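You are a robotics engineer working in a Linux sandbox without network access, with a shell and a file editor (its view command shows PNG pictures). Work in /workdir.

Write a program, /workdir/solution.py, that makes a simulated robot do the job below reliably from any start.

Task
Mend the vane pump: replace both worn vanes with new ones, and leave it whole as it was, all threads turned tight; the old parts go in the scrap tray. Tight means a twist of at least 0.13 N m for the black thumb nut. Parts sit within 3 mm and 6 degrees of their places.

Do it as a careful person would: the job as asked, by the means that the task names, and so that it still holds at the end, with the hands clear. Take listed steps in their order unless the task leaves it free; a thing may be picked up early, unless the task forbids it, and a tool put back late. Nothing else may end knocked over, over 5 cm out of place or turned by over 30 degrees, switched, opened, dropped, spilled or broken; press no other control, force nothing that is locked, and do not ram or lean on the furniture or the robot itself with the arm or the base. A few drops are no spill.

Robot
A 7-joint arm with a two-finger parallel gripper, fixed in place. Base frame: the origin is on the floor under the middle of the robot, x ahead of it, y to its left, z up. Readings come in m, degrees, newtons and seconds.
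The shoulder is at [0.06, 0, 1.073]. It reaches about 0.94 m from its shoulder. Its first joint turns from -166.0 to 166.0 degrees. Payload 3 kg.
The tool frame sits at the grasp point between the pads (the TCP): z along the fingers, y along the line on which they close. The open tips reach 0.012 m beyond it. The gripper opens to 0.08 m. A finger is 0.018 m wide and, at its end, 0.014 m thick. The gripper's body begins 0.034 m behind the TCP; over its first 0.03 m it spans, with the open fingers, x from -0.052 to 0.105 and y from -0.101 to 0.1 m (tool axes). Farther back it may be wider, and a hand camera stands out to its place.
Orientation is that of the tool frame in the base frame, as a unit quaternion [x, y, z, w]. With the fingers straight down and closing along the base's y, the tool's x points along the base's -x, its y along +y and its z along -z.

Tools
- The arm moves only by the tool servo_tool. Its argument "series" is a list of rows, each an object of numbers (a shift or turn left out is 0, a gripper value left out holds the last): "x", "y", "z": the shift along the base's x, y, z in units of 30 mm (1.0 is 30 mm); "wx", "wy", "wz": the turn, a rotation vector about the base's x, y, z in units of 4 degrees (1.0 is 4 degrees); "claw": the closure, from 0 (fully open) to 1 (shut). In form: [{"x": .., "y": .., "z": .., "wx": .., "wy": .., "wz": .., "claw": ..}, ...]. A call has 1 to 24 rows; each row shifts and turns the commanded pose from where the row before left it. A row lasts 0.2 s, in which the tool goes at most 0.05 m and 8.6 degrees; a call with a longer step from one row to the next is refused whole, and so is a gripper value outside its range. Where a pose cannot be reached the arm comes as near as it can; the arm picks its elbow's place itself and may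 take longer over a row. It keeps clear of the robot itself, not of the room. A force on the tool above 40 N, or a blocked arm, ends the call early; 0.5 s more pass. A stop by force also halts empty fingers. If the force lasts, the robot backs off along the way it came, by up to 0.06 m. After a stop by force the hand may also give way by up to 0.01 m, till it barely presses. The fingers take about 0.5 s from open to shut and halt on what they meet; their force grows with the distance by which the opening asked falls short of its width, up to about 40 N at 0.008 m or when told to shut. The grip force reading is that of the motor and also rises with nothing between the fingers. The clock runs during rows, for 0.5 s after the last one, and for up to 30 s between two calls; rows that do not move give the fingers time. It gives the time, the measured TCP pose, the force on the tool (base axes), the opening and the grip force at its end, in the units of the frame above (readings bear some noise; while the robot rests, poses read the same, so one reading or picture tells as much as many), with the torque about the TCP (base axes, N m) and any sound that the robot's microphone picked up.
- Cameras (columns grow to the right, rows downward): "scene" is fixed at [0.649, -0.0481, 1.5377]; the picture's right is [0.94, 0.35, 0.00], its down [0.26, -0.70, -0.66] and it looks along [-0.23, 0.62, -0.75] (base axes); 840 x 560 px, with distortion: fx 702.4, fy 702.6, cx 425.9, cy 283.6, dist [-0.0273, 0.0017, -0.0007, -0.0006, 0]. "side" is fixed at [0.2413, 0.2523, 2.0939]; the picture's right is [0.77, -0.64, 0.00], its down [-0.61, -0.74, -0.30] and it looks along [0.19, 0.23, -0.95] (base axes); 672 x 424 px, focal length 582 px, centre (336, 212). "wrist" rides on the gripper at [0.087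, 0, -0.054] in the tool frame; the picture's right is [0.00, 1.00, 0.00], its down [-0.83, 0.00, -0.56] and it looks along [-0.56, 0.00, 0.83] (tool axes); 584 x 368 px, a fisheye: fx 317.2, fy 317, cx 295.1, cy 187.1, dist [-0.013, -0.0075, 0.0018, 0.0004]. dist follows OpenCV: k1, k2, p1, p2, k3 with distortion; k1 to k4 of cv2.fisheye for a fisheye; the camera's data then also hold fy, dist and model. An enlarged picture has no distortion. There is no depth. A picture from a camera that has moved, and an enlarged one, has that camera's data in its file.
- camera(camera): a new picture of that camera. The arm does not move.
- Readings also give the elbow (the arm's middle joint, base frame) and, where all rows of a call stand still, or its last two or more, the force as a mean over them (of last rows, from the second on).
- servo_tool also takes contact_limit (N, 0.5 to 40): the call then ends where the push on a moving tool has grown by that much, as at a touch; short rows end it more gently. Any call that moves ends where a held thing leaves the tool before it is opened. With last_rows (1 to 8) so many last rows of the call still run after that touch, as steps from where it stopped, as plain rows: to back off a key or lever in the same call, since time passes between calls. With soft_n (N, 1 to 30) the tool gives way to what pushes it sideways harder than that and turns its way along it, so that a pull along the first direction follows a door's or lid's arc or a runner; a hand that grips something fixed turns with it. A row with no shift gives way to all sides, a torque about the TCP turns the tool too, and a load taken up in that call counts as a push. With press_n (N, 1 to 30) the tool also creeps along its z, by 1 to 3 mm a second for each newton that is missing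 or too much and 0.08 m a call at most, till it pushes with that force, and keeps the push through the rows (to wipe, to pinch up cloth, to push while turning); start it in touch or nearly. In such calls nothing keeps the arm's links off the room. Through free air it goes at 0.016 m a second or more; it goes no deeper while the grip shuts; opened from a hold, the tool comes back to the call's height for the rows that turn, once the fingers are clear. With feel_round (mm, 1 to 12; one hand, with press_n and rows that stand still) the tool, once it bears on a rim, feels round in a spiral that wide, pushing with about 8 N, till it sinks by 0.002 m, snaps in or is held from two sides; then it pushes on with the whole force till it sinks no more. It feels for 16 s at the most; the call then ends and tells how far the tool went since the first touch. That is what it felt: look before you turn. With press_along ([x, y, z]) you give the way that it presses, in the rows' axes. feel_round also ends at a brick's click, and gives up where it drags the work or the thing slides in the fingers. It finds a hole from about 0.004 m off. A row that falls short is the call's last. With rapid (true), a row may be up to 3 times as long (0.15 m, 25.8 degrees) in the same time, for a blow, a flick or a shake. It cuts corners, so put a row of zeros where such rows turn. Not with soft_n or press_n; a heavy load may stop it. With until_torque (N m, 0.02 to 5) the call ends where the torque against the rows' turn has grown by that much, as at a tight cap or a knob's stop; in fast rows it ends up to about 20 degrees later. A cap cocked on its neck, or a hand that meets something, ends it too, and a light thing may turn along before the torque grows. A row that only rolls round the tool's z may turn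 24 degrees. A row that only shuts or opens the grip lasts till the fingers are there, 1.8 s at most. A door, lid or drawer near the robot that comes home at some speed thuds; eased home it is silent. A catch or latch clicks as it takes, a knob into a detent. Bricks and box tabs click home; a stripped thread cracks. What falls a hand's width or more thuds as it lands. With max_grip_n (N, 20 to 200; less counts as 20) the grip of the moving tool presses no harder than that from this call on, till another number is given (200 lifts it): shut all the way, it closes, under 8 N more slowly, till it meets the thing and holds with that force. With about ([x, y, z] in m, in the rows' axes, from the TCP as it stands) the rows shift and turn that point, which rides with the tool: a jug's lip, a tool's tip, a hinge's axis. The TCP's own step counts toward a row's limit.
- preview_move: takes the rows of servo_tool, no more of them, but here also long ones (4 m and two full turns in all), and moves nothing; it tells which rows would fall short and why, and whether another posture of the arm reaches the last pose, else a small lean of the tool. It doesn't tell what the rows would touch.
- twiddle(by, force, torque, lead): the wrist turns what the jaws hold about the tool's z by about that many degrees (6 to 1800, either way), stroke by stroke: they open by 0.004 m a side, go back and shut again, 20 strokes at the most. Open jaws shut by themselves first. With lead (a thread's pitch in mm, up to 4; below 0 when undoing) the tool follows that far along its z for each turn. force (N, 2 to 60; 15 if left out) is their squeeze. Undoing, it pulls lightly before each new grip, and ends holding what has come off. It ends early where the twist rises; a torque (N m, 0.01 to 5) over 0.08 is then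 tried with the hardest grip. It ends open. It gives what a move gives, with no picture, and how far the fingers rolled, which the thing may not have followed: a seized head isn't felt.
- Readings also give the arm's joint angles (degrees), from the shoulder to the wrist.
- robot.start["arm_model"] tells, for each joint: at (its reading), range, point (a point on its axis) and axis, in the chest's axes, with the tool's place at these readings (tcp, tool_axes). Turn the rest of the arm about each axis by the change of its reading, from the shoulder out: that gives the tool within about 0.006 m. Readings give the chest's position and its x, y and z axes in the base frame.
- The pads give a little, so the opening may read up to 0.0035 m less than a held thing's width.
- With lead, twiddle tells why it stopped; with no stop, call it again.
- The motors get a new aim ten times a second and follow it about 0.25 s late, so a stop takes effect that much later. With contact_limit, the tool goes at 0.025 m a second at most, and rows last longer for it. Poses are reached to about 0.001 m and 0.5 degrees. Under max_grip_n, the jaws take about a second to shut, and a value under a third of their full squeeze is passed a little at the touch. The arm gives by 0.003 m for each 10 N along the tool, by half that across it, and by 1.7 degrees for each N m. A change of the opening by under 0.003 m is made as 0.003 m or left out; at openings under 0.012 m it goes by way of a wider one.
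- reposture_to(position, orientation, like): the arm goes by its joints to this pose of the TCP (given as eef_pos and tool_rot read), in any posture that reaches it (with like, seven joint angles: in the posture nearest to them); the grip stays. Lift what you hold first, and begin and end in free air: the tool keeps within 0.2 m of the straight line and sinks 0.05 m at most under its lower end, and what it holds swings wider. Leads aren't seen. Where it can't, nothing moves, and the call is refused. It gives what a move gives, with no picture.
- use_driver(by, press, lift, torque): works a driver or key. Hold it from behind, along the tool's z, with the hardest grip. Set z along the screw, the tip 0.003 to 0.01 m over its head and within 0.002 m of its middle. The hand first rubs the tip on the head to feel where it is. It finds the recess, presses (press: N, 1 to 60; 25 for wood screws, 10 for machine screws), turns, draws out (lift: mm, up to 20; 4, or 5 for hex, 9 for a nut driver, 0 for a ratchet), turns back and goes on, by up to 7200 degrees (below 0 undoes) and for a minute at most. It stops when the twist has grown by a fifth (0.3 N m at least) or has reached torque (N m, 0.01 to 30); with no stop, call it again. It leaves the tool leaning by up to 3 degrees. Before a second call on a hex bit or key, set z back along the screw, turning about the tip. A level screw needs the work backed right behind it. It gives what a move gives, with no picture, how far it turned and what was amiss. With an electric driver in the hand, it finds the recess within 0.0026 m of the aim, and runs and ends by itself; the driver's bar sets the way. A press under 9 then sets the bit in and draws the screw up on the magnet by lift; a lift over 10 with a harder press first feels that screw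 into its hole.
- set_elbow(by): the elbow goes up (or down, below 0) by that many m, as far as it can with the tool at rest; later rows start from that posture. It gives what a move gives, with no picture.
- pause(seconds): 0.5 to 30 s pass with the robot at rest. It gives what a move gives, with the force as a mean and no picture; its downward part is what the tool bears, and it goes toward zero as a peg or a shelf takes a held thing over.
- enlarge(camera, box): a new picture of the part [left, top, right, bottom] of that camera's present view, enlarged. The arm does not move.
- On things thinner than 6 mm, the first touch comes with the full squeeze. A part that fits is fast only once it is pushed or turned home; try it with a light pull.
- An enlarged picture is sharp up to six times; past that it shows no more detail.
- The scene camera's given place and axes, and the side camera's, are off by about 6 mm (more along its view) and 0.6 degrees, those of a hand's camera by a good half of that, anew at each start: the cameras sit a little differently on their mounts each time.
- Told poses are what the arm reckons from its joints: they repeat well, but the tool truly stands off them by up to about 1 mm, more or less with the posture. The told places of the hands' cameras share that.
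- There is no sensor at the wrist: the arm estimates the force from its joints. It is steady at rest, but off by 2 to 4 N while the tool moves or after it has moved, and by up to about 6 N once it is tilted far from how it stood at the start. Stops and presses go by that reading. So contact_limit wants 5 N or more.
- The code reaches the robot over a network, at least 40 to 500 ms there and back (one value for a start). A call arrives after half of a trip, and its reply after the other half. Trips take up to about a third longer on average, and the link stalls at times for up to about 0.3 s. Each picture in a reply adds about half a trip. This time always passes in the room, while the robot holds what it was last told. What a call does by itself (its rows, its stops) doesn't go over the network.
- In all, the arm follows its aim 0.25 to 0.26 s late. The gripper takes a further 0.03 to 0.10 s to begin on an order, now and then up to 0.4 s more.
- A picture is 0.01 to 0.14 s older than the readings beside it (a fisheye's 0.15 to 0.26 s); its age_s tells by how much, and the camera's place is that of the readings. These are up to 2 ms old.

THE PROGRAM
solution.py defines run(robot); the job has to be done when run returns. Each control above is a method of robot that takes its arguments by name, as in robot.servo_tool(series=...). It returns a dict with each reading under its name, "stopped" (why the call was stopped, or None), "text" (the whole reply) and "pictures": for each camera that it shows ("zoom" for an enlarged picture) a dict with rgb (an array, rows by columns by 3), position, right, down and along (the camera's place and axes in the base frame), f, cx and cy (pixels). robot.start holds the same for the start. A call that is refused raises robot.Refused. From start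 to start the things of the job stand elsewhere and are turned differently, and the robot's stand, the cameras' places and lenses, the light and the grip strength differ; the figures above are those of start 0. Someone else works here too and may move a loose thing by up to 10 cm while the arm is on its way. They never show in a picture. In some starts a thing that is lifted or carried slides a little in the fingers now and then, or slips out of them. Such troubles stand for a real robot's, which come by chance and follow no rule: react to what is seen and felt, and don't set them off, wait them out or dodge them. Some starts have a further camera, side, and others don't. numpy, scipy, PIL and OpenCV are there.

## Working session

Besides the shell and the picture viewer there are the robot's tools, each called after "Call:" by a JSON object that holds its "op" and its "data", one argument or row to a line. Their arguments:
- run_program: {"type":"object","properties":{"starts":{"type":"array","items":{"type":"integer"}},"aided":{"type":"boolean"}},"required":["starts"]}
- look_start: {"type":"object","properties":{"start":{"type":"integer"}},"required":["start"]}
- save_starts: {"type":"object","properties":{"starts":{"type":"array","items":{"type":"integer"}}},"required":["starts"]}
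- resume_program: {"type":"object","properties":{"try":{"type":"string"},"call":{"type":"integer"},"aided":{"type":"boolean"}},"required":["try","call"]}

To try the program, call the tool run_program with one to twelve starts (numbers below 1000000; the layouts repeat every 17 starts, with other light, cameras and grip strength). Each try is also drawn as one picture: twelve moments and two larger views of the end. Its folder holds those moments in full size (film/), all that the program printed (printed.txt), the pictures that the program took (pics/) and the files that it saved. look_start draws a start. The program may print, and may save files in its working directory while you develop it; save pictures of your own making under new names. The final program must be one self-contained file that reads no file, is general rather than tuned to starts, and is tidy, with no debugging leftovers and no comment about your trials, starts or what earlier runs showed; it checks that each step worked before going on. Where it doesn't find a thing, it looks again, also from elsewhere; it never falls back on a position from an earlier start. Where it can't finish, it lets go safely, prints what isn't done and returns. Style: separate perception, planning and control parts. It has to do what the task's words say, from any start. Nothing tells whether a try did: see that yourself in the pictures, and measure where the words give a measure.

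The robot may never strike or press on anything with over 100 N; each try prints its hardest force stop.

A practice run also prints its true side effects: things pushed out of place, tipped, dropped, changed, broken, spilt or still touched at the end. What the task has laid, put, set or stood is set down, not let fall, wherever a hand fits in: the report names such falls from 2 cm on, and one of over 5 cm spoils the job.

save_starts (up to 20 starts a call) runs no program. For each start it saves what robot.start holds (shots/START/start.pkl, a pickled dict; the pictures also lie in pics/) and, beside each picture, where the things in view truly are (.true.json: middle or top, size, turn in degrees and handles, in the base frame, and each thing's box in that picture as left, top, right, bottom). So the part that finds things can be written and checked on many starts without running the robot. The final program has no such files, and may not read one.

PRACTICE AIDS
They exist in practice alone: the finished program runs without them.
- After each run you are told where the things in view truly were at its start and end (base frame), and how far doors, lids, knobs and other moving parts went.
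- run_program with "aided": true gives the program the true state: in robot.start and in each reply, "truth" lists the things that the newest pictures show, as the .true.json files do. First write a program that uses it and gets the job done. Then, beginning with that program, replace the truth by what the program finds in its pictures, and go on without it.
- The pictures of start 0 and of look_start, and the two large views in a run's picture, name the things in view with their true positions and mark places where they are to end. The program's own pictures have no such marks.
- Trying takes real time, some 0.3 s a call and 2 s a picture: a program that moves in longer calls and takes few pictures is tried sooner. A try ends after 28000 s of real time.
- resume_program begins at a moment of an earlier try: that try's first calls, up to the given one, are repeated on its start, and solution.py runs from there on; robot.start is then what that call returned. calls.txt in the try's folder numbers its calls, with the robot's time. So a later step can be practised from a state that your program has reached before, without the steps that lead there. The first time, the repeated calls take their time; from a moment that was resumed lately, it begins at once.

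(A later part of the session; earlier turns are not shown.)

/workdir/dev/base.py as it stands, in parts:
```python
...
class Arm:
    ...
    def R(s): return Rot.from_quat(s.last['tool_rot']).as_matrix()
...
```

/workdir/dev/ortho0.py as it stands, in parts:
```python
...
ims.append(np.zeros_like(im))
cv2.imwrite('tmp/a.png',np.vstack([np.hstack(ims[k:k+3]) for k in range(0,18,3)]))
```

```bash
cd /workdir; cut -c1-230 runs/006_start0/printed.txt | sed -n 6,62p; cat > dev/showlog.py <<'EOF'
import sys,pickle,cv2,numpy as np,re
L=pickle.load(open(sys.argv[1],'rb')); pat=sys.argv[2]; cols=int(sys.argv[3]); size=int(sys.argv[4])
ims=[]
for k,e in enumerate(L):
    if not re.search(pat,e['name']): continue
    i=e['pic']['rgb'][...,::-1].copy(); s=size/max(i.shape[:2]); i=cv2.resize(i,None,fx=s,fy=s,interpolation=cv2.INTER_AREA if s<1 else cv2.INTER_CUBIC)
    cv2.putText(i,f"{k} {e['name']}",(4,14),0,.5,(0,255,255),1); ims.append(i)
h=max(i.shape[0] for i in ims); w=max(i.shape[1] for i in ims)
ims=[cv2.copyMakeBorder(i,0,h-i.shape[0],0,w-i.shape[1],cv2.BORDER_CONSTANT) for i in ims]
while len(ims)%cols: ims.append(np.zeros_like(ims[0]))
cv2.imwrite('tmp/a.png',np.vstack([np.hstack(ims[k:k+cols]) for k in range(0,len(ims),cols)]))
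EOF
python3 dev/showlog.py runs/006_start0/shots.pkl '^(rotor|ring\d)' 3 584
```

```text
go       t=17.2 p=[0.4765, 0.5482, 0.8806] F=[0.4, 0.8, 0.2] T=[-0.1, 0.1, 0.17] gap=0.0801 g=0.0 q=[47, 37, 6, 93, -5, 49, -79]  
go       t=19.0 p=[0.5073, 0.5183, 0.8597] F=[0.1, -0.5, 0.2] T=[-0.02, 0.1, 0.17] gap=0.032 g=0.0 q=[43, 38, 6, 95, -5, 46, -82]  
go       t=20.6 p=[0.507, 0.5183, 0.8225] F=[0.2, -0.5, 0.1] T=[0.11, 0.11, 0.3] gap=0.032 g=0.1 q=[43, 42, 6, 94, -5, 44, -81]  
      err mm [ 0. -0.  0.] deg [-0.12  0.3  -0.39]
settle   t=21.7 p=[0.5069, 0.5182, 0.8226] F=[0.1, 0.3, -0.2] T=[0.02, 0.07, 0.27] gap=0.032 g=0.1 q=[43, 42, 6, 94, -6, 43, -82]  
      err mm [-0.1 -0.1  0.1] deg [ 0.06 -0.15  0.08]
roll     t=23.9 p=[0.5065, 0.518, 0.8218] F=[-0.4, -0.6, -0.4] T=[0.06, 0.12, 0.2] gap=0.032 g=0.0 q=[66, 44, -20, 94, 19, 45, 34]  
stroke   t=27.9 p=[0.5067, 0.5185, 0.8231] F=[0.6, -0.4, -2.2] T=[-0.06, 0.16, 0.07] gap=0.0207 g=22.5 q=[23, 47, 30, 93, -30, 47, -200]  
stroke   t=34.3 p=[0.5068, 0.5178, 0.824] F=[0.4, -2.4, -0.7] T=[-0.04, 0.12, 0.18] gap=0.0211 g=22.4 q=[23, 47, 30, 93, -29, 47, -201]  
stroke   t=41.0 p=[0.5069, 0.519, 0.825] F=[-0.2, 0.7, -1.3] T=[-0.02, 0.02, 0.14] gap=0.0213 g=22.7 q=[24, 46, 29, 93, -29, 47, -201]  
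stroke   t=47.7 p=[0.5067, 0.5185, 0.8265] F=[0.1, -0.1, 0.2] T=[-0.03, 0.12, 0.17] gap=0.0211 g=23.2 q=[23, 46, 30, 93, -29, 47, -201]  
stroke   t=54.6 p=[0.5067, 0.5181, 0.8263] F=[-0.9, -2.0, -1.4] T=[0.07, 0.05, 0.21] gap=0.0207 g=22.6 q=[24, 46, 29, 93, -28, 47, -201]  
stroke   t=61.0 p=[0.5069, 0.5181, 0.828] F=[0.8, -0.7, 0.2] T=[0.05, 0.13, 0.12] gap=0.0207 g=23.2 q=[23, 46, 30, 93, -29, 48, -201]  
stroke   t=68.6 p=[0.5068, 0.5182, 0.8274] F=[0.0, 0.2, -0.7] T=[-0.08, 0.12, 0.15] gap=0.0211 g=23.0 q=[24, 46, 29, 93, -28, 47, -201]  
stroke   t=75.4 p=[0.5069, 0.5179, 0.8294] F=[-1.1, 0.5, -0.5] T=[0.0, 0.0, 0.2] gap=0.0213 g=23.1 q=[24, 46, 29, 93, -28, 47, -201]  
stroke   t=82.1 p=[0.5069, 0.5183, 0.8298] F=[1.6, 0.7, 0.5] T=[0.09, 0.14, 0.11] gap=0.0213 g=23.1 q=[23, 46, 30, 93, -29, 48, -201]  
go       t=85.9 p=[0.5074, 0.5184, 0.8687] F=[-0.2, 0.0, 0.6] T=[0.15, 0.14, 0.14] gap=0.0213 g=23.6 q=[23, 42, 31, 93, -26, 51, -202]  
go       t=90.2 p=[0.5065, 0.5184, 0.8606] F=[-0.6, 0.5, -0.1] T=[-0.09, 0.09, 0.08] gap=0.0213 g=22.8 q=[42, 38, 8, 94, -6, 47, -82]  
   TRUTH [('black thumb nut', [0.447, 0.578, 0.808], -45.0, 0, [0.022, 0.022, 0.024]), ('black thumb nut', [0.507, 0.519, 0.846], 40.0, 2, [0.022, 0.022, 0.024])]
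go       t=92.9 p=[0.3499, 0.4492, 0.8594] F=[0.9, -0.1, -0.5] T=[0.13, 0.21, 0.07] gap=0.0213 g=22.8 q=[45, 18, 11, 130, -7, 32, -72]  
go       t=94.3 p=[0.35, 0.4489, 0.7698] F=[0.1, 0.7, -0.3] T=[-0.03, 0.07, 0.23] gap=0.0213 g=23.2 q=[48, 30, 7, 128, -10, 21, -70]  
go       t=95.8 p=[0.3499, 0.449, 0.7664] F=[-0.7, -0.5, 0.6] T=[0.23, -0.01, 0.14] gap=0.0211 g=22.9 q=[48, 31, 7, 128, -10, 21, -70] ["stopped in row 3: the force on the tool changed by as much as was asked; the commanded pose n
go       t=97.7 p=[0.3498, 0.449, 0.7664] F=[-0.74, -0.54, 0.74] T=[0.23, -0.03, 0.14] gap=0.0401 g=0.0 q=[48, 31, 7, 128, -10, 21, -70]  
go       t=98.9 p=[0.3498, 0.4484, 0.7968] F=[-0.1, 0.6, -1.4] T=[0.01, 0.11, 0.02] gap=0.0401 g=0.1 q=[47, 26, 8, 129, -9, 24, -70]  
   TRUTH [('black thumb nut', [0.447, 0.578, 0.808], -45.0, 0, [0.022, 0.022, 0.024]), ('black thumb nut', [0.35, 0.449, 0.752], 39.0, 0, [0.022, 0.022, 0.024])]
go       t=100.9 p=[0.35, 0.449, 0.8698] F=[0.3, 0.0, -0.6] T=[0.08, 0.18, 0.09] gap=0.0401 g=0.1 q=[45, 16, 11, 130, -6, 33, -73]  
go       t=103.0 p=[0.4487, 0.5791, 0.8604] F=[-1.4, 1.5, 0.5] T=[-0.2, -0.15, 0.15] gap=0.0311 g=0.2 q=[47, 40, 10, 91, -9, 48, -73]  
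go       t=104.8 p=[0.4471, 0.5774, 0.8225] F=[-0.5, 0.9, 0.3] T=[-0.07, -0.11, 0.21] gap=0.0311 g=0.1 q=[48, 44, 8, 91, -8, 44, -74]  
      err mm [-0.5 -0.3  0. ] deg [ 0.19  0.17 -0.13]
settle   t=105.9 p=[0.4471, 0.5773, 0.8221] F=[-0.3, 0.6, -0.5] T=[-0.07, 0.06, 0.17] gap=0.0311 g=0.0 q=[48, 44, 8, 91, -8, 45, -74]  
      err mm [-0.5 -0.4 -0.4] deg [-0.36  0.03  0.44]
settle   t=106.9 p=[0.448, 0.5776, 0.8222] F=[-0.6, 0.3, -0.2] T=[-0.01, 0.03, 0.16] gap=0.0311 g=0.1 q=[48, 44, 8, 91, -8, 44, -73]  
      err mm [ 0.4 -0.1 -0.3] deg [ 0.27 -0.24 -0.18]
settle   t=108.0 p=[0.4476, 0.5775, 0.8225] F=[0.0, 0.4, -0.2] T=[-0.06, 0.02, 0.14] gap=0.0311 g=0.1 q=[48, 44, 8, 91, -8, 45, -74]  
      err mm [-0.  -0.2  0. ] deg [ 0.13  0.32 -0.18]
settle   t=109.0 p=[0.4476, 0.5776, 0.8225] F=[-0.7, 0.1, -0.4] T=[-0.01, -0.03, 0.11] gap=0.0311 g=0.1 q=[49, 44, 8, 91, -8, 45, -73]  
      err mm [-0.  -0.1  0. ] deg [-0.18 -0.42 -0.18]
settle   t=110.1 p=[0.4473, 0.5786, 0.8225] F=[-0.4, 0.0, -0.4] T=[0.01, 0.02, 0.07] gap=0.0311 g=0.0 q=[48, 44, 8, 91, -8, 45, -74]  
roll     t=112.3 p=[0.4474, 0.5781, 0.8228] F=[0.5, 0.1, -0.2] T=[0.04, 0.15, 0.1] gap=0.0311 g=0.1 q=[69, 45, -15, 91, 15, 45, 44]  
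stroke   t=116.0 p=[0.4474, 0.5777, 0.8234] F=[0.1, -3.3, -2.4] T=[0.03, 0.0, 0.12] gap=0.0209 g=22.9 q=[28, 50, 33, 89, -33, 50, -193]  
stroke   t=123.9 p=[0.4473, 0.5775, 0.8241] F=[-0.7, -1.0, -1.8] T=[-0.22, 0.12, 0.01] gap=0.0211 g=23.1 q=[28, 50, 34, 90, -34, 50, -192]  
stroke   t=131.1 p=[0.4474, 0.5781, 0.8251] F=[-0.8, 0.8, -2.9] T=[-0.04, -0.04, 0.12] gap=0.0213 g=22.2 q=[28, 50, 33, 89, -33, 50, -192]  
stroke   t=137.7 p=[0.4476, 0.5776, 0.8285] F=[-4.6, -5.9, 1.3] T=[0.14, -0.07, 0.11] gap=0.0213 g=23.4 q=[27, 50, 34, 89, -34, 51, -192]  
stroke   t=145.3 p=[0.4474, 0.5779, 0.8258] F=[-0.5, -1.5, 1.9] T=[0.17, 0.17, 0.27] gap=0.0207 g=22.7 q=[27, 50, 35, 89, -35, 51, -192]  
stroke   t=151.8 p=[0.4474, 0.5774, 0.8262] F=[-3.1, -4.9, 0.1] T=[-0.06, -0.03, 0.04] gap=0.0209 g=22.4 q=[27, 50, 35, 89, -35, 51, -191]  
stroke   t=158.9 p=[0.4475, 0.5772, 0.8277] F=[-2.7, -4.5, -0.8] T=[0.16, 0.21, 0.13] gap=0.0209 g=22.7 q=[26, 51, 36, 89, -36, 52, -191]  
stroke   t=165.9 p=[0.4474, 0.5774, 0.8297] F=[-3.5, -3.2, -0.9] T=[-0.14, 0.08, 0.16] gap=0.0213 g=23.0 q=[26, 51, 37, 89, -37, 52, -191]  
stroke   t=173.1 p=[0.4476, 0.5775, 0.8296] F=[0.0, 0.2, -0.6] T=[0.04, 0.09, 0.21] gap=0.0213 g=23.0 q=[25, 51, 37, 89, -37, 52, -190]  
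go       t=176.2 p=[0.4479, 0.5777, 0.8694] F=[0.2, 0.0, -0.7] T=[-0.05, 0.09, 0.03] gap=0.0213 g=22.8 q=[24, 47, 39, 90, -35, 55, -191]  
go       t=180.5 p=[0.4478, 0.5781, 0.8591] F=[0.1, 1.0, -0.7] T=[-0.01, 0.12, 0.09] gap=0.0213 g=22.8 q=[40, 41, 18, 91, -15, 49, -70]  
   TRUTH [('black thumb nut', [0.448, 0.578, 0.845], 44.0, 1, [0.022, 0.022, 0.024]), ('black thumb nut', [0.35, 0.449, 0.752], 39.0, 0, [0.022, 0.022, 0.024])]
go       t=183.0 p=[0.3005, 0.4981, 0.8602] F=[-0.9, 1.2, -1.0] T=[0.02, -0.03, 0.13] gap=0.0213 g=22.5 q=[42, 21, 21, 126, -13, 33, -61]  
go       t=184.7 p=[0.3007, 0.4994, 0.7699] F=[-0.6, 0.8, -0.2] T=[0.0, -0.06, 0.22] gap=0.0213 g=23.1 q=[46, 33, 15, 123, -20, 24, -55]  
go       t=186.2 p=[0.3005, 0.4982, 0.7665] F=[-0.3, 0.4, 0.5] T=[0.04, 0.1, 0.21] gap=0.0213 g=22.5 q=[46, 34, 15, 123, -21, 24, -55] ["stopped in row 3: the force on the tool changed by as much as was asked; the commanded pose n
go       t=187.9 p=[0.3006, 0.4983, 0.7665] F=[0.06, 0.84, -0.6] T=[0.05, 0.1, 0.2] gap=0.0401 g=0.0 q=[46, 34, 15, 123, -21, 24, -55]  
go       t=189.1 p=[0.3008, 0.498, 0.7963] F=[-0.5, 0.5, -0.3] T=[-0.06, 0.0, 0.07] gap=0.0401 g=0.1 q=[44, 29, 17, 125, -19, 27, -57]  
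   TRUTH [('black thumb nut', [0.301, 0.498, 0.752], 44.0, 0, [0.022, 0.022, 0.024]), ('black thumb nut', [0.35, 0.449, 0.752], 39.0, 0, [0.022, 0.022, 0.024])]
```

View /workdir/tmp/a.png

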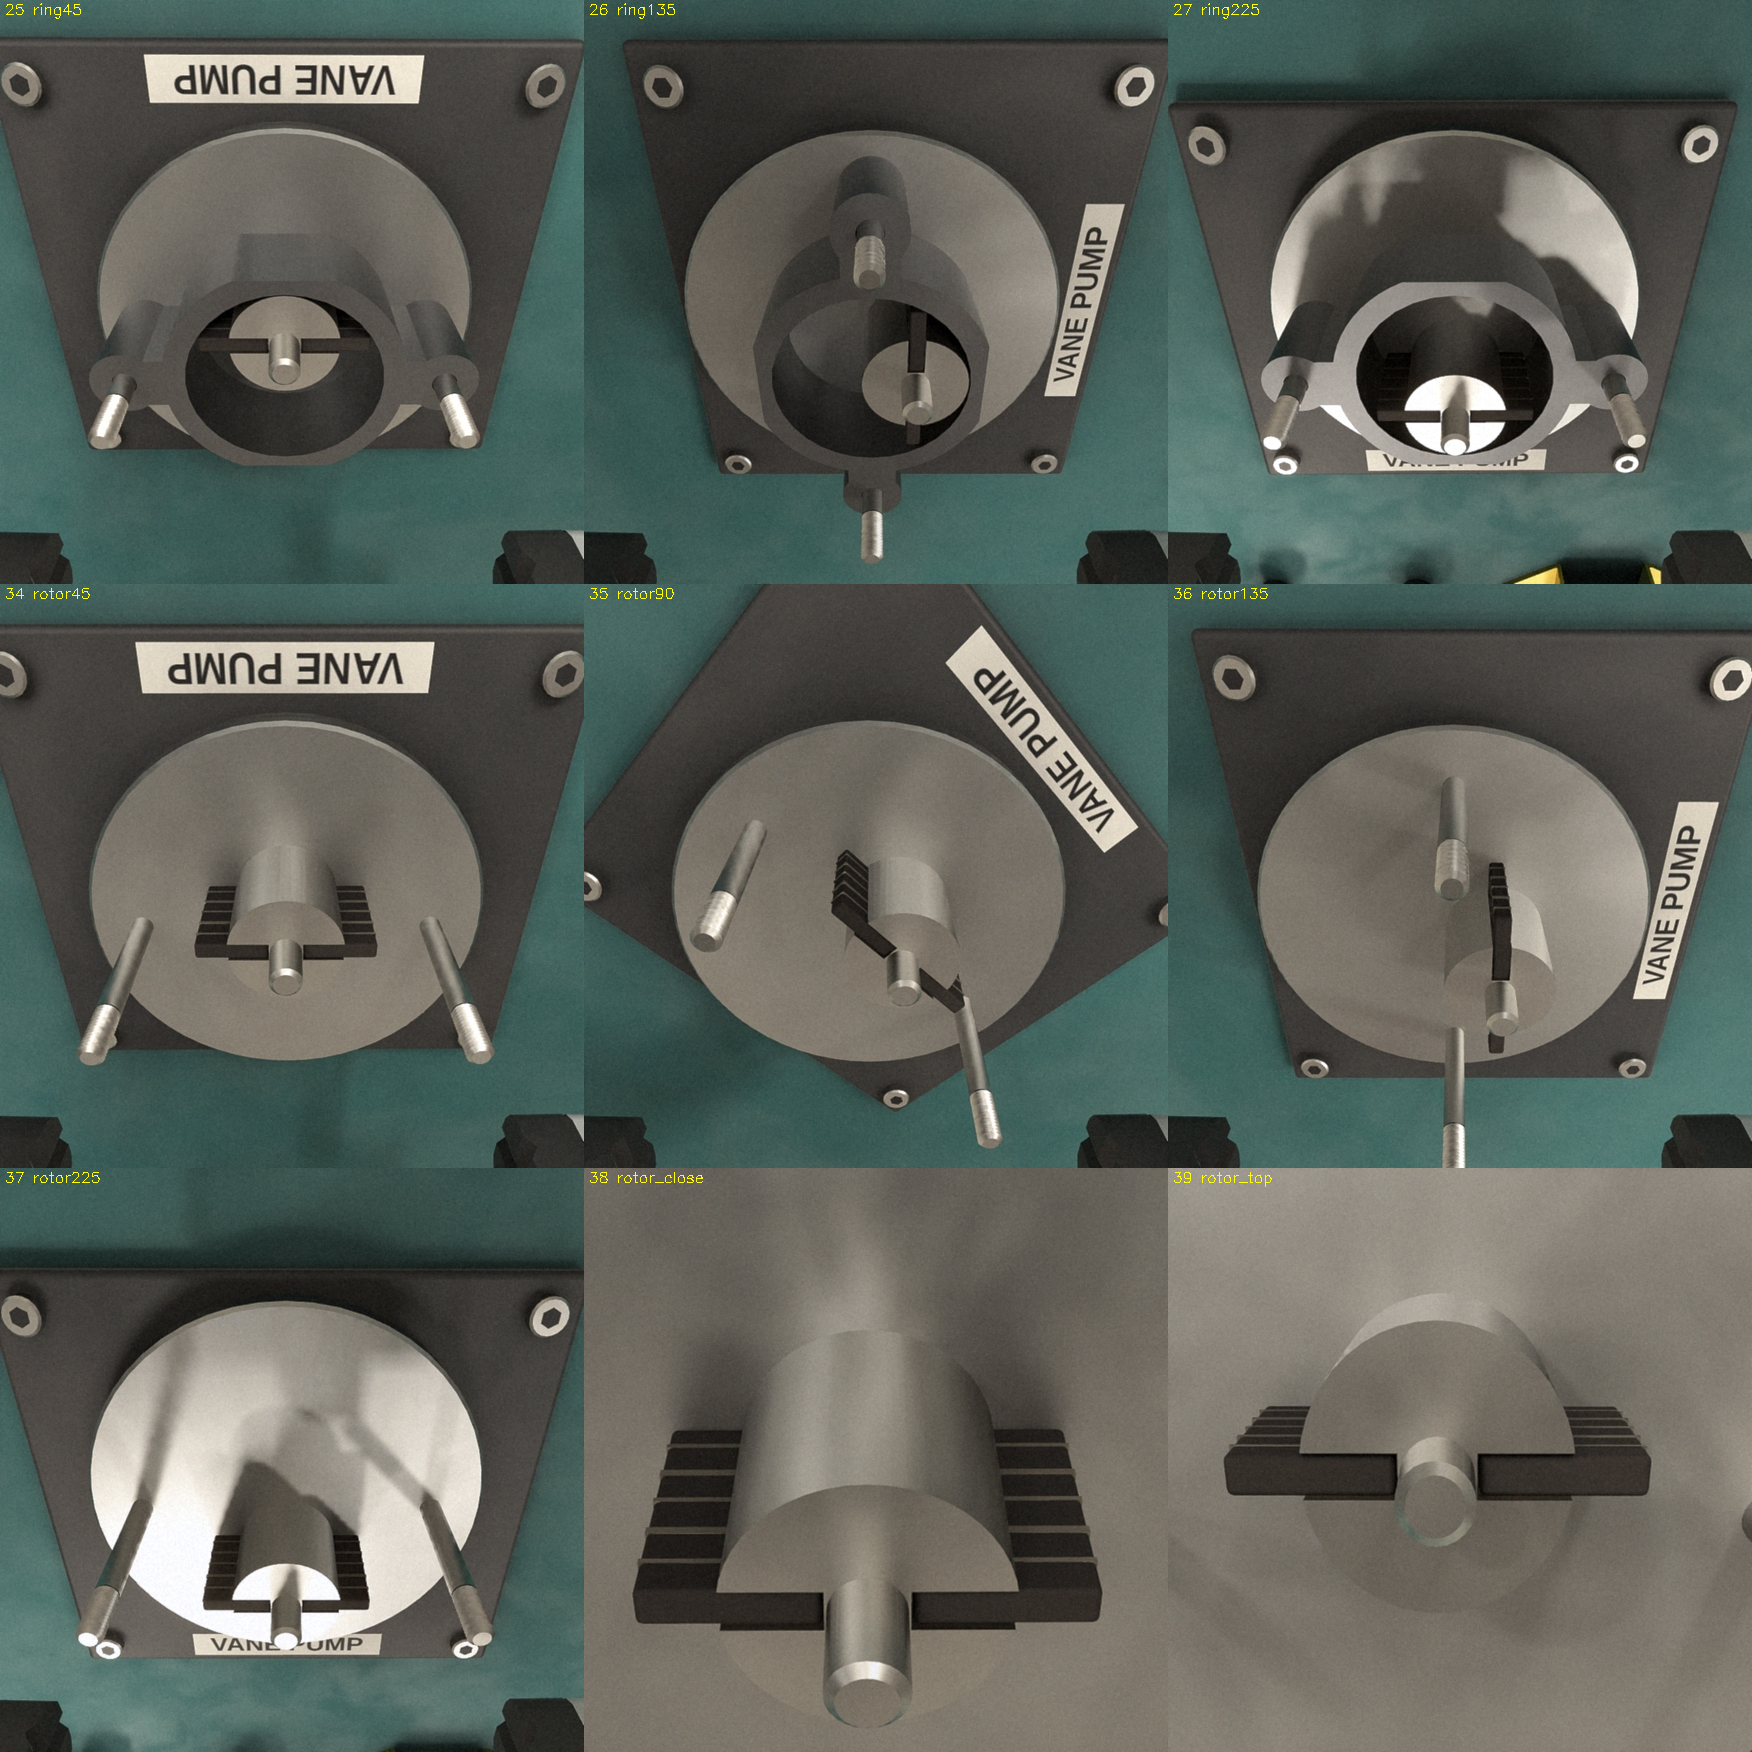

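```bash
cd /workdir; python3 dev/showlog.py runs/006_start0/shots.pkl '(gripped|hand$|_table(45|135)|cover(45|135))' 4 440; cut -c1-200 runs/006_start0/printed.txt | grep -A12 -B3 "g=[23][0-9]" | grep -E "gap=0.0[45]" | head -30
```

```text
go       t=97.7 p=[0.3498, 0.449, 0.7664] F=[-0.74, -0.54, 0.74] T=[0.23, -0.03, 0.14] gap=0.0401 g=0.0 q=[48, 31, 7, 128, -10, 21, -70]  
go       t=98.9 p=[0.3498, 0.4484, 0.7968] F=[-0.1, 0.6, -1.4] T=[0.01, 0.11, 0.02] gap=0.0401 g=0.1 q=[47, 26, 8, 129, -9, 24, -70]  
go       t=100.9 p=[0.35, 0.449, 0.8698] F=[0.3, 0.0, -0.6] T=[0.08, 0.18, 0.09] gap=0.0401 g=0.1 q=[45, 16, 11, 130, -6, 33, -73]  
go       t=187.9 p=[0.3006, 0.4983, 0.7665] F=[0.06, 0.84, -0.6] T=[0.05, 0.1, 0.2] gap=0.0401 g=0.0 q=[46, 34, 15, 123, -21, 24, -55]  
go       t=189.1 p=[0.3008, 0.498, 0.7963] F=[-0.5, 0.5, -0.3] T=[-0.06, 0.0, 0.07] gap=0.0401 g=0.1 q=[44, 29, 17, 125, -19, 27, -57]  
go       t=191.2 p=[0.3003, 0.4986, 0.8706] F=[-0.7, 0.5, -0.3] T=[-0.12, -0.01, 0.13] gap=0.0401 g=0.0 q=[40, 20, 23, 126, -13, 35, -61]  
go       t=211.6 p=[0.4775, 0.5477, 0.8091] F=[-0.14, 0.36, 0.21] T=[0.01, 0.21, 0.22] gap=0.0452 g=27.7 q=[37, 46, 17, 92, -18, 44, -71]  
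go       t=215.3 p=[0.4774, 0.548, 0.8508] F=[-0.9, 0.6, -0.7] T=[-0.04, -0.09, 0.03] gap=0.0452 g=26.5 q=[36, 41, 19, 93, -17, 48, -72]  
go       t=217.8 p=[0.4104, 0.3811, 0.8494] F=[-0.4, 1.4, -0.3] T=[0.02, 0.06, 0.25] gap=0.0452 g=27.1 q=[24, 18, 22, 133, -13, 30, -77]  
go       t=219.8 p=[0.4102, 0.3823, 0.7651] F=[0.9, 0.4, -1.3] T=[0.01, 0.16, 0.12] gap=0.0452 g=27.6 q=[29, 30, 15, 130, -22, 20, -71]  
go       t=221.9 p=[0.4099, 0.382, 0.755] F=[-0.8, 0.4, 0.7] T=[-0.08, 0.07, 0.28] gap=0.0452 g=27.1 q=[29, 32, 14, 130, -23, 20, -70] ["stopped in row 6: the force on the tool changed by as much as w
go       t=267.2 p=[0.4779, 0.5476, 0.7995] F=[-0.39, 0.38, -0.48] T=[0.07, 0.2, 0.19] gap=0.0587 g=26.9 q=[33, 48, 22, 92, -23, 44, -68]  
go       t=271.2 p=[0.4778, 0.5476, 0.8496] F=[-0.9, 0.5, -1.5] T=[-0.03, 0.0, 0.06] gap=0.0587 g=26.5 q=[32, 43, 24, 93, -21, 48, -69]  
go       t=274.4 p=[0.5015, 0.2901, 0.8501] F=[-0.8, 1.0, -2.1] T=[-0.11, 0.09, 0.19] gap=0.0587 g=27.4 q=[5, 20, 26, 131, -16, 31, -89]  
go       t=276.4 p=[0.5025, 0.2899, 0.7636] F=[0.0, -0.2, 0.5] T=[0.03, 0.07, 0.21] gap=0.0587 g=27.3 q=[12, 32, 17, 128, -24, 22, -84]  
go       t=278.5 p=[0.5022, 0.2897, 0.7537] F=[0.2, 0.9, -0.2] T=[-0.04, 0.18, 0.18] gap=0.0587 g=27.0 q=[13, 33, 16, 128, -25, 21, -83] ["stopped in row 6: the force on the tool changed by as much as
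go       t=324.6 p=[0.4773, 0.5476, 0.7779] F=[-0.85, 1.76, -0.02] T=[-0.02, 0.08, 0.2] gap=0.0592 g=27.4 q=[31, 51, 24, 91, -28, 43, -66]  
go       t=329.6 p=[0.4774, 0.5477, 0.8496] F=[-0.4, 0.7, -3.2] T=[-0.03, 0.15, 0.06] gap=0.0592 g=27.5 q=[29, 43, 27, 93, -25, 49, -67]  
go       t=332.4 p=[0.5754, 0.3786, 0.8501] F=[-1.1, 0.6, -3.2] T=[-0.01, -0.06, 0.22] gap=0.0592 g=27.5 q=[10, 36, 27, 106, -23, 42, -84]  
go       t=334.4 p=[0.5767, 0.3784, 0.7717] F=[-0.3, 0.3, -3.1] T=[-0.09, 0.06, 0.27] gap=0.0592 g=27.8 q=[14, 45, 23, 103, -27, 36, -81]  
go       t=336.5 p=[0.5765, 0.378, 0.7618] F=[0.1, 0.4, -2.6] T=[-0.02, 0.06, 0.26] gap=0.0592 g=28.0 q=[14, 46, 22, 103, -28, 35, -81] ["stopped in row 5: the force on the tool changed by as much as 
```

View /workdir/tmp/a.png

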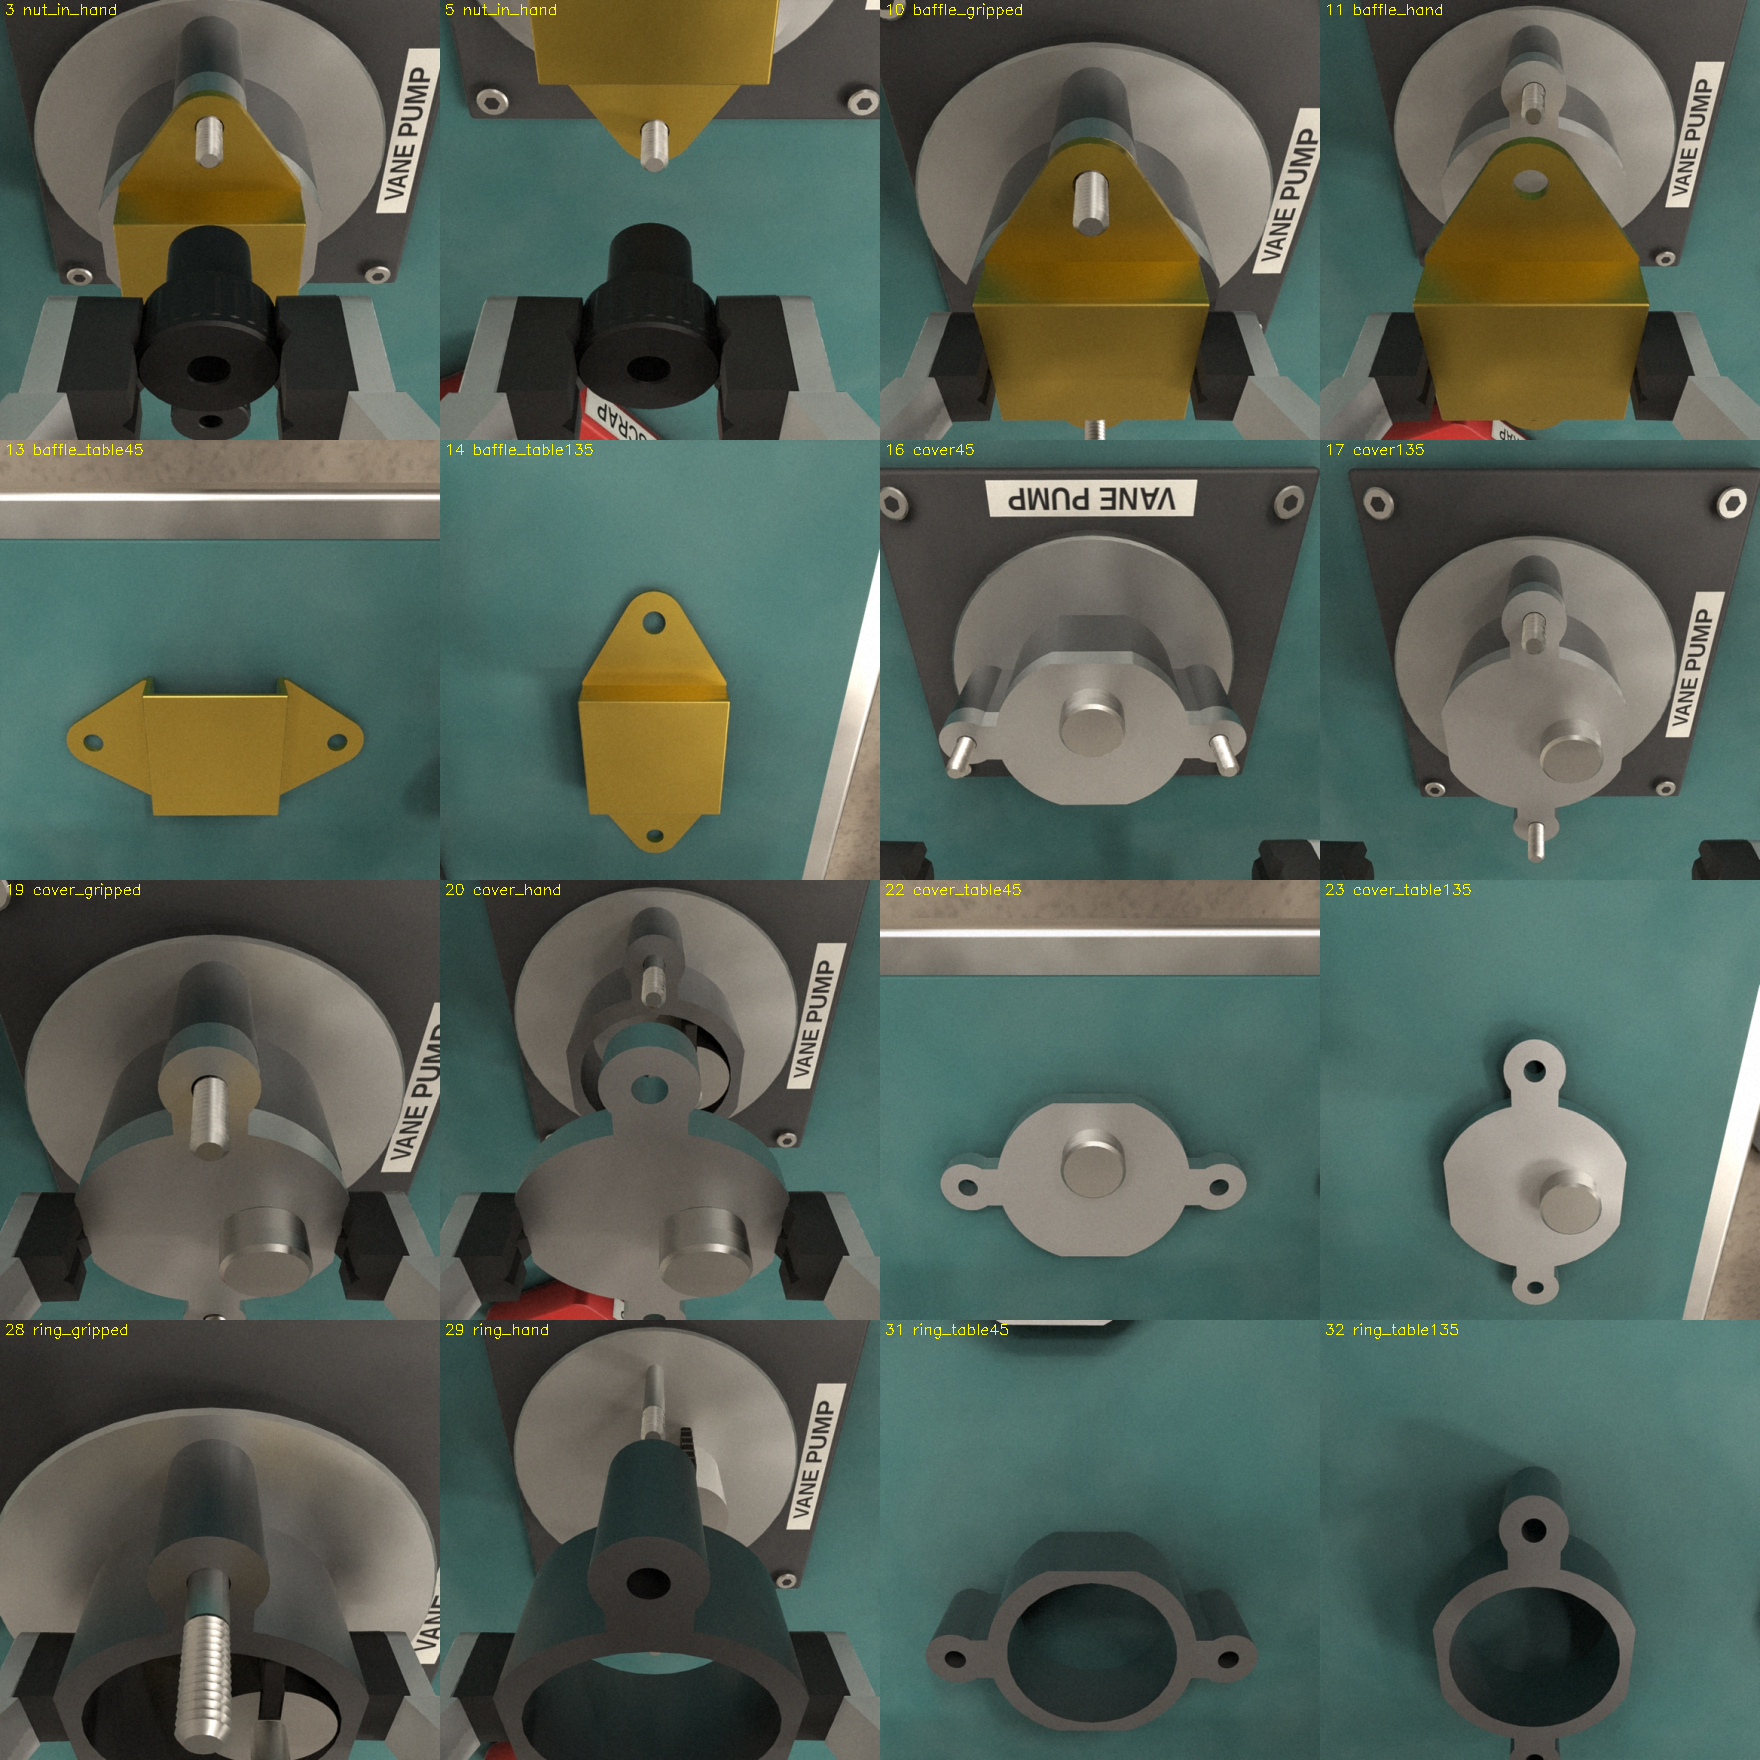

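```bash
cd /workdir; cat > dev/cal0.py <<'EOF'
"""first hand-eye estimate from the four screws, then ortho views for measuring"""
import pickle,cv2,numpy as np,sys
from scipy.spatial.transform import Rotation as Rot
from scipy.optimize import least_squares
L=pickle.load(open('runs/006_start0/shots.pkl','rb'))
u=np.array([.70711,-.70711,0]); v=np.array([.70711,.70711,0]); c=u*-.05+v*.725+[0,0,.74]
def cam(p,d):
    A=np.array([p['right'],p['down'],p['along']]); 
    return p['position']+A.T@d[:3], Rot.from_rotvec(d[3:]).as_matrix().T@A
def proj(p,d,X):
    o,A=cam(p,d); q=(X-o)@A.T
    return p['f']*q[...,:2]/q[...,2:]+[p['cx'],p['cy']]
def ortho(p,d,z,half=.09,res=.0002,c=c):
    U,V=np.meshgrid(np.arange(-half,half,res),np.arange(half,-half,-res))
    m=proj(p,d,c+U[...,None]*u+V[...,None]*v+[0,0,z]).astype(np.float32)
    return cv2.remap(p['rgb'][...,::-1],m[...,0],m[...,1],cv2.INTER_CUBIC)
if __name__=='__main__':
    for e in L[:3]:
        p=e['pic']; R=Rot.from_quat(e['rot']).as_matrix(); print(R.T@(p['position']-e['pos']), (np.array([p['right'],p['down'],p['along']])@R).round(4).tolist(), p['f'],p['cx'],p['cy'], e['keys'])
    cv2.imwrite('tmp/a.png',np.hstack([ortho(e['pic'],np.zeros(6),.008,res=.0003) for e in L[:3]]))
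EOF
python3 dev/cal0.py
```

```text
[ 0.0857996   0.00087559 -0.05296897] [[0.0004, 1.0, 0.0002], [-0.8276, 0.0004, -0.5613], [-0.5613, 0.0001, 0.8276]] 450.3 292.1 350.9 ['stopped', 'text', '1.42 times; it has an f, cx and cy of its own', 'truth', 'pictures']
[ 0.08543313 -0.00036805 -0.05297193] [[-0.0035, 1.0, -0.0004], [-0.8274, -0.0032, -0.5617], [-0.5617, -0.0016, 0.8273]] 450.3 292.1 350.9 ['stopped', 'text', '1.42 times; it has an f, cx and cy of its own', 'truth', 'pictures']
[ 0.08717169 -0.00087669 -0.05255348] [[-0.0004, 1.0, -0.0003], [-0.8256, -0.0006, -0.5643], [-0.5642, 0.0, 0.8256]] 450.3 292.1 350.9 ['stopped', 'text', '1.42 times; it has an f, cx and cy of its own', 'truth', 'pictures']
```

View /workdir/tmp/a.png

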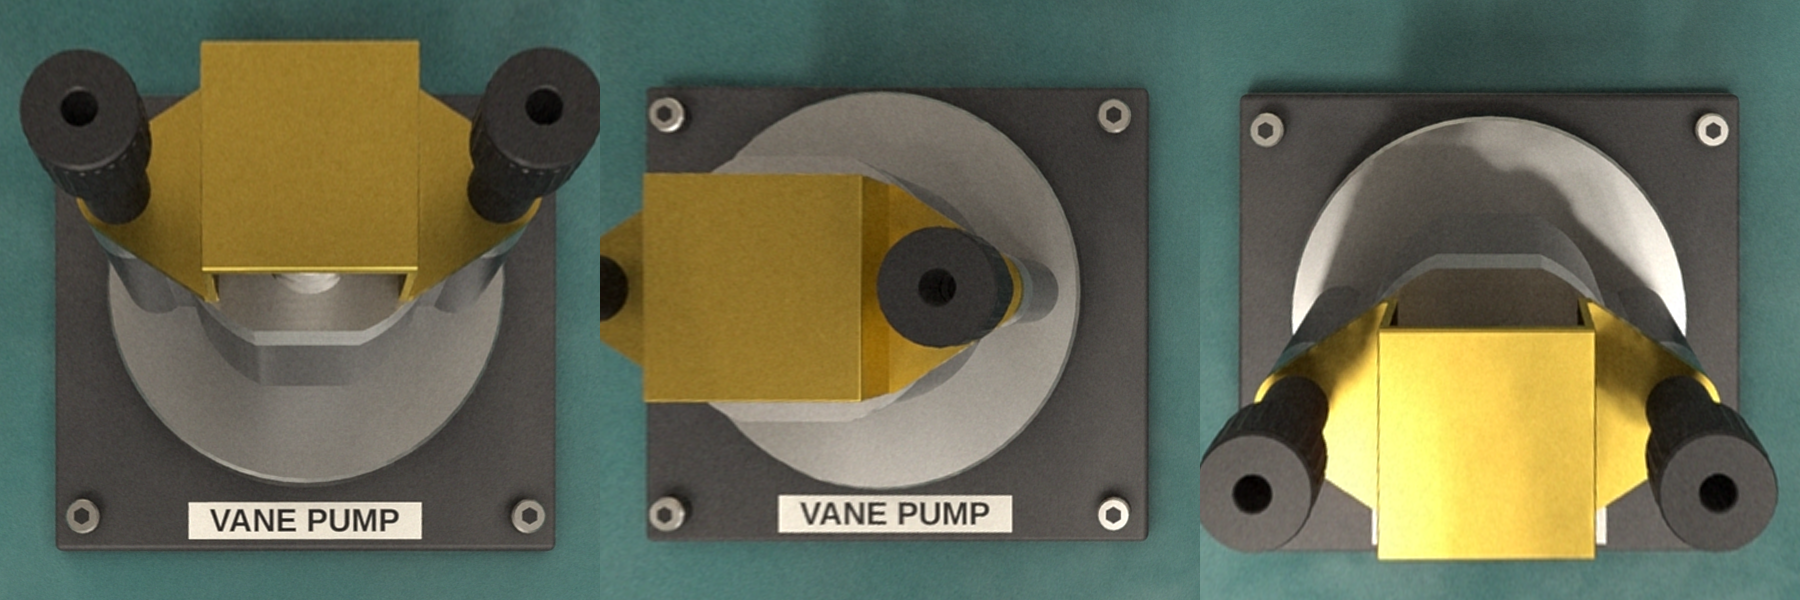

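```bash
cd /workdir; cat > tmp/t.py <<'EOF'
import pickle,numpy as np
from scipy.spatial.transform import Rotation as Rot
np.set_printoptions(suppress=True,linewidth=200)
for r in ('006_start0','006_start9'):
  L=pickle.load(open(f'runs/{r}/shots.pkl','rb'))
  A0=np.array([[0,1,0],[-.8269,0,-.5624],[-.5624,0,.8269]])
  for e in L[::2]:
    p=e['pic']; R=Rot.from_quat(e['rot']).as_matrix(); A=np.array([p['right'],p['down'],p['along']])@R
    print(f"{e['name']:16s}",(R.T@(p['position']-e['pos'])*1e3).round(1), Rot.from_matrix(A.T@A0).as_rotvec(degrees=True).round(2), e['q'], p['age_s'])
EOF
python3 tmp/t.py
```

```text
whole45          [ 85.8   0.9 -53. ] [ 0.01  0.08 -0.02] [60.9, 37.5, -9.5, 93.5, 7.1, 49.6, 3.9] 0.205
whole225         [ 87.2  -0.9 -52.6] [-0.02 -0.13  0.03] [33.2, 39.7, 23.3, 93.0, -18.5, 51.4, -161.5] 0.196
nut_table        [ 85.8  -0.7 -52.1] [-0.08 -0.05  0.02] [47.6, 26.6, 8.5, 129.5, -9.6, 24.6, -70.9] 0.208
nut_table        [ 85.6  -0.8 -52.6] [-0.1   0.03  0.08] [44.8, 29.9, 17.8, 125.2, -19.3, 27.2, -57.1] 0.203
baffle135        [ 85.5  -0.2 -53. ] [-0.02  0.01  0.2 ] [36.3, 41.9, 19.4, 93.2, -17.2, 48.0, -72.6] 0.185
baffle_gripped   [ 85.5  -0.8 -52.9] [0.01 0.13 0.01] [37.6, 46.0, 17.6, 92.5, -18.2, 44.4, -71.7] 0.212
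baffle_hand2     [ 85.3  -1.4 -53. ] [-0.15  0.03  0.01] [24.0, 18.3, 22.2, 133.7, -13.9, 30.1, -77.7] 0.196
baffle_table135  [ 85.6  -0.7 -53. ] [-0.05  0.11  0.16] [21.2, 21.0, 24.6, 133.3, -18.0, 28.6, -74.9] 0.209
cover45          [ 85.9   0.9 -53.2] [0.08 0.09 0.01] [46.6, 40.0, 7.1, 94.1, -6.1, 46.0, 11.4] 0.21
cover225         [ 87.6  -1.  -52.9] [-0.07 -0.06  0.1 ] [20.9, 48.4, 39.1, 91.7, -36.3, 53.3, -152.1] 0.201
cover_hand       [ 85.6  -0.5 -53. ] [0.01 0.05 0.16] [32.0, 43.0, 24.4, 93.2, -21.9, 48.5, -69.6] 0.181
cover_table45    [ 85.9   1.  -52.8] [ 0.03  0.09 -0.01] [23.3, 20.5, 9.5, 131.4, -6.8, 28.2, -6.8] 0.201
cover_table225   [ 87.4  -0.8 -52.8] [ 0.   -0.01  0.15] [-10.2, 27.3, 41.2, 129.8, -32.9, 33.6, -169.0] 0.192
ring135          [ 85.7  -1.  -53.2] [-0.11  0.06  0.06] [28.9, 44.2, 28.2, 92.9, -25.4, 49.2, -67.9] 0.193
ring_gripped     [ 85.5  -0.8 -53. ] [-0.01  0.03 -0.06] [31.6, 51.4, 24.6, 91.0, -28.3, 43.7, -66.3] 0.197
ring_hand2       [ 85.8  -0.9 -52.8] [-0.13  0.09 -0.02] [10.9, 36.1, 27.3, 106.4, -23.3, 42.9, -84.0] 0.182
ring_table135    [ 85.6  -0.6 -52.7] [-0.1   0.07  0.  ] [10.9, 37.6, 27.3, 105.8, -24.6, 42.5, -83.4] 0.197
rotor45          [ 85.7   1.  -52.6] [-0.05  0.01  0.01] [41.7, 41.6, 12.7, 93.7, -11.8, 45.8, 14.6] 0.184
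rotor135         [ 85.6  -0.5 -52.9] [-0.04  0.05  0.1 ] [28.4, 45.5, 28.8, 92.6, -27.1, 49.1, -67.2] 0.2
rotor_close      [ 85.9   1.  -52.9] [0.16 0.07 0.13] [42.6, 43.3, 11.7, 93.0, -11.2, 45.2, 14.0] 0.2
whole45          [ 86.8   0.6 -53.2] [0.02 0.01 0.07] [68.0, 15.9, -18.1, 130.4, 8.8, 35.0, -1.7] 0.206
whole225         [ 86.4  -0.7 -52.9] [-0.   -0.06  0.07] [43.6, 14.9, 5.9, 130.5, -2.9, 34.8, -173.1] 0.238
nut_table        [ 85.8   0.2 -52.8] [ 0.01 -0.02  0.11] [33.6, 12.1, 16.4, 158.1, -18.4, 11.1, -66.9] 0.235
nut_table        [ 85.4   0.1 -52.8] [0.01 0.04 0.16] [31.7, 15.0, 26.3, 154.4, -29.4, 13.8, -48.9] 0.217
baffle135        [ 85.7   0.2 -53.1] [0.09 0.1  0.03] [11.2, 23.9, 36.7, 129.5, -26.1, 33.8, -67.7] 0.228
baffle_gripped   [ 85.9   0.4 -53.1] [0.12 0.01 0.02] [15.0, 29.4, 32.0, 128.4, -31.3, 29.8, -63.5] 0.23
baffle_hand2     [ 86.2   0.3 -53.2] [ 0.1  -0.01  0.03] [-6.1, -2.1, 47.9, 161.9, 4.9, 19.6, -97.7] 0.224
baffle_table135  [ 86.1   0.3 -53.2] [ 0.07 -0.01  0.12] [-28.2, 5.2, 64.9, 161.3, -16.5, 17.2, -82.4] 0.23
cover45          [ 87.    0.7 -53.3] [-0.01 -0.08 -0.05] [-70.2, -37.0, 120.9, 127.1, 48.7, 43.6, -28.1] 0.229
cover225         [ 86.1  -0.8 -52.9] [0.05 0.08 0.01] [-96.6, -22.5, 147.6, 130.0, 22.8, 32.8, -191.6] 0.217
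cover_hand       [ 85.7   0.1 -52.9] [0.03 0.   0.06] [-80.2, -29.0, 131.4, 128.5, 36.1, 37.4, -110.1] 0.219
cover_table45    [ 87.    0.6 -53.1] [-0.05 -0.04 -0.09] [-75.0, -28.7, 106.9, 151.6, 57.3, 33.1, -63.2] 0.231
cover_table225   [ 86.4  -1.  -53.3] [-0.    0.09  0.11] [-135.5, -5.9, 158.6, 155.8, 6.8, 19.0, -208.6] 0.215
ring135          [ 85.7   0.4 -53. ] [0.03 0.01 0.19] [-91.9, -24.0, 142.8, 129.5, 26.8, 33.9, -104.5] 0.21
ring_gripped     [ 85.9   0.2 -53.2] [-0.06 -0.03  0.06] [-87.0, -38.5, 140.5, 125.6, 48.2, 32.0, -118.3] 0.22
ring_hand2       [ 85.6  -0.2 -53.1] [-0.02  0.05 -0.01] [-95.6, -26.7, 126.6, 134.4, 38.5, 35.2, -133.9] 0.208
ring_table135    [ 85.7   0.3 -53.2] [0.02 0.03 0.17] [-96.2, -28.5, 127.7, 134.2, 41.4, 34.6, -136.0] 0.226
rotor45          [ 86.9   0.7 -53. ] [-0.03  0.01  0.05] [-72.6, -36.6, 123.7, 127.1, 48.2, 41.6, -27.9] 0.225
rotor135         [ 85.8   0.4 -52.7] [ 0.03 -0.03  0.09] [-87.6, -27.1, 139.0, 129.0, 32.1, 34.4, -107.8] 0.22
rotor_close      [ 86.8   0.  -53. ] [ 0.05  0.04 -0.13] [-70.6, -41.8, 122.1, 126.4, 55.4, 43.3, -32.3] 0.239
```

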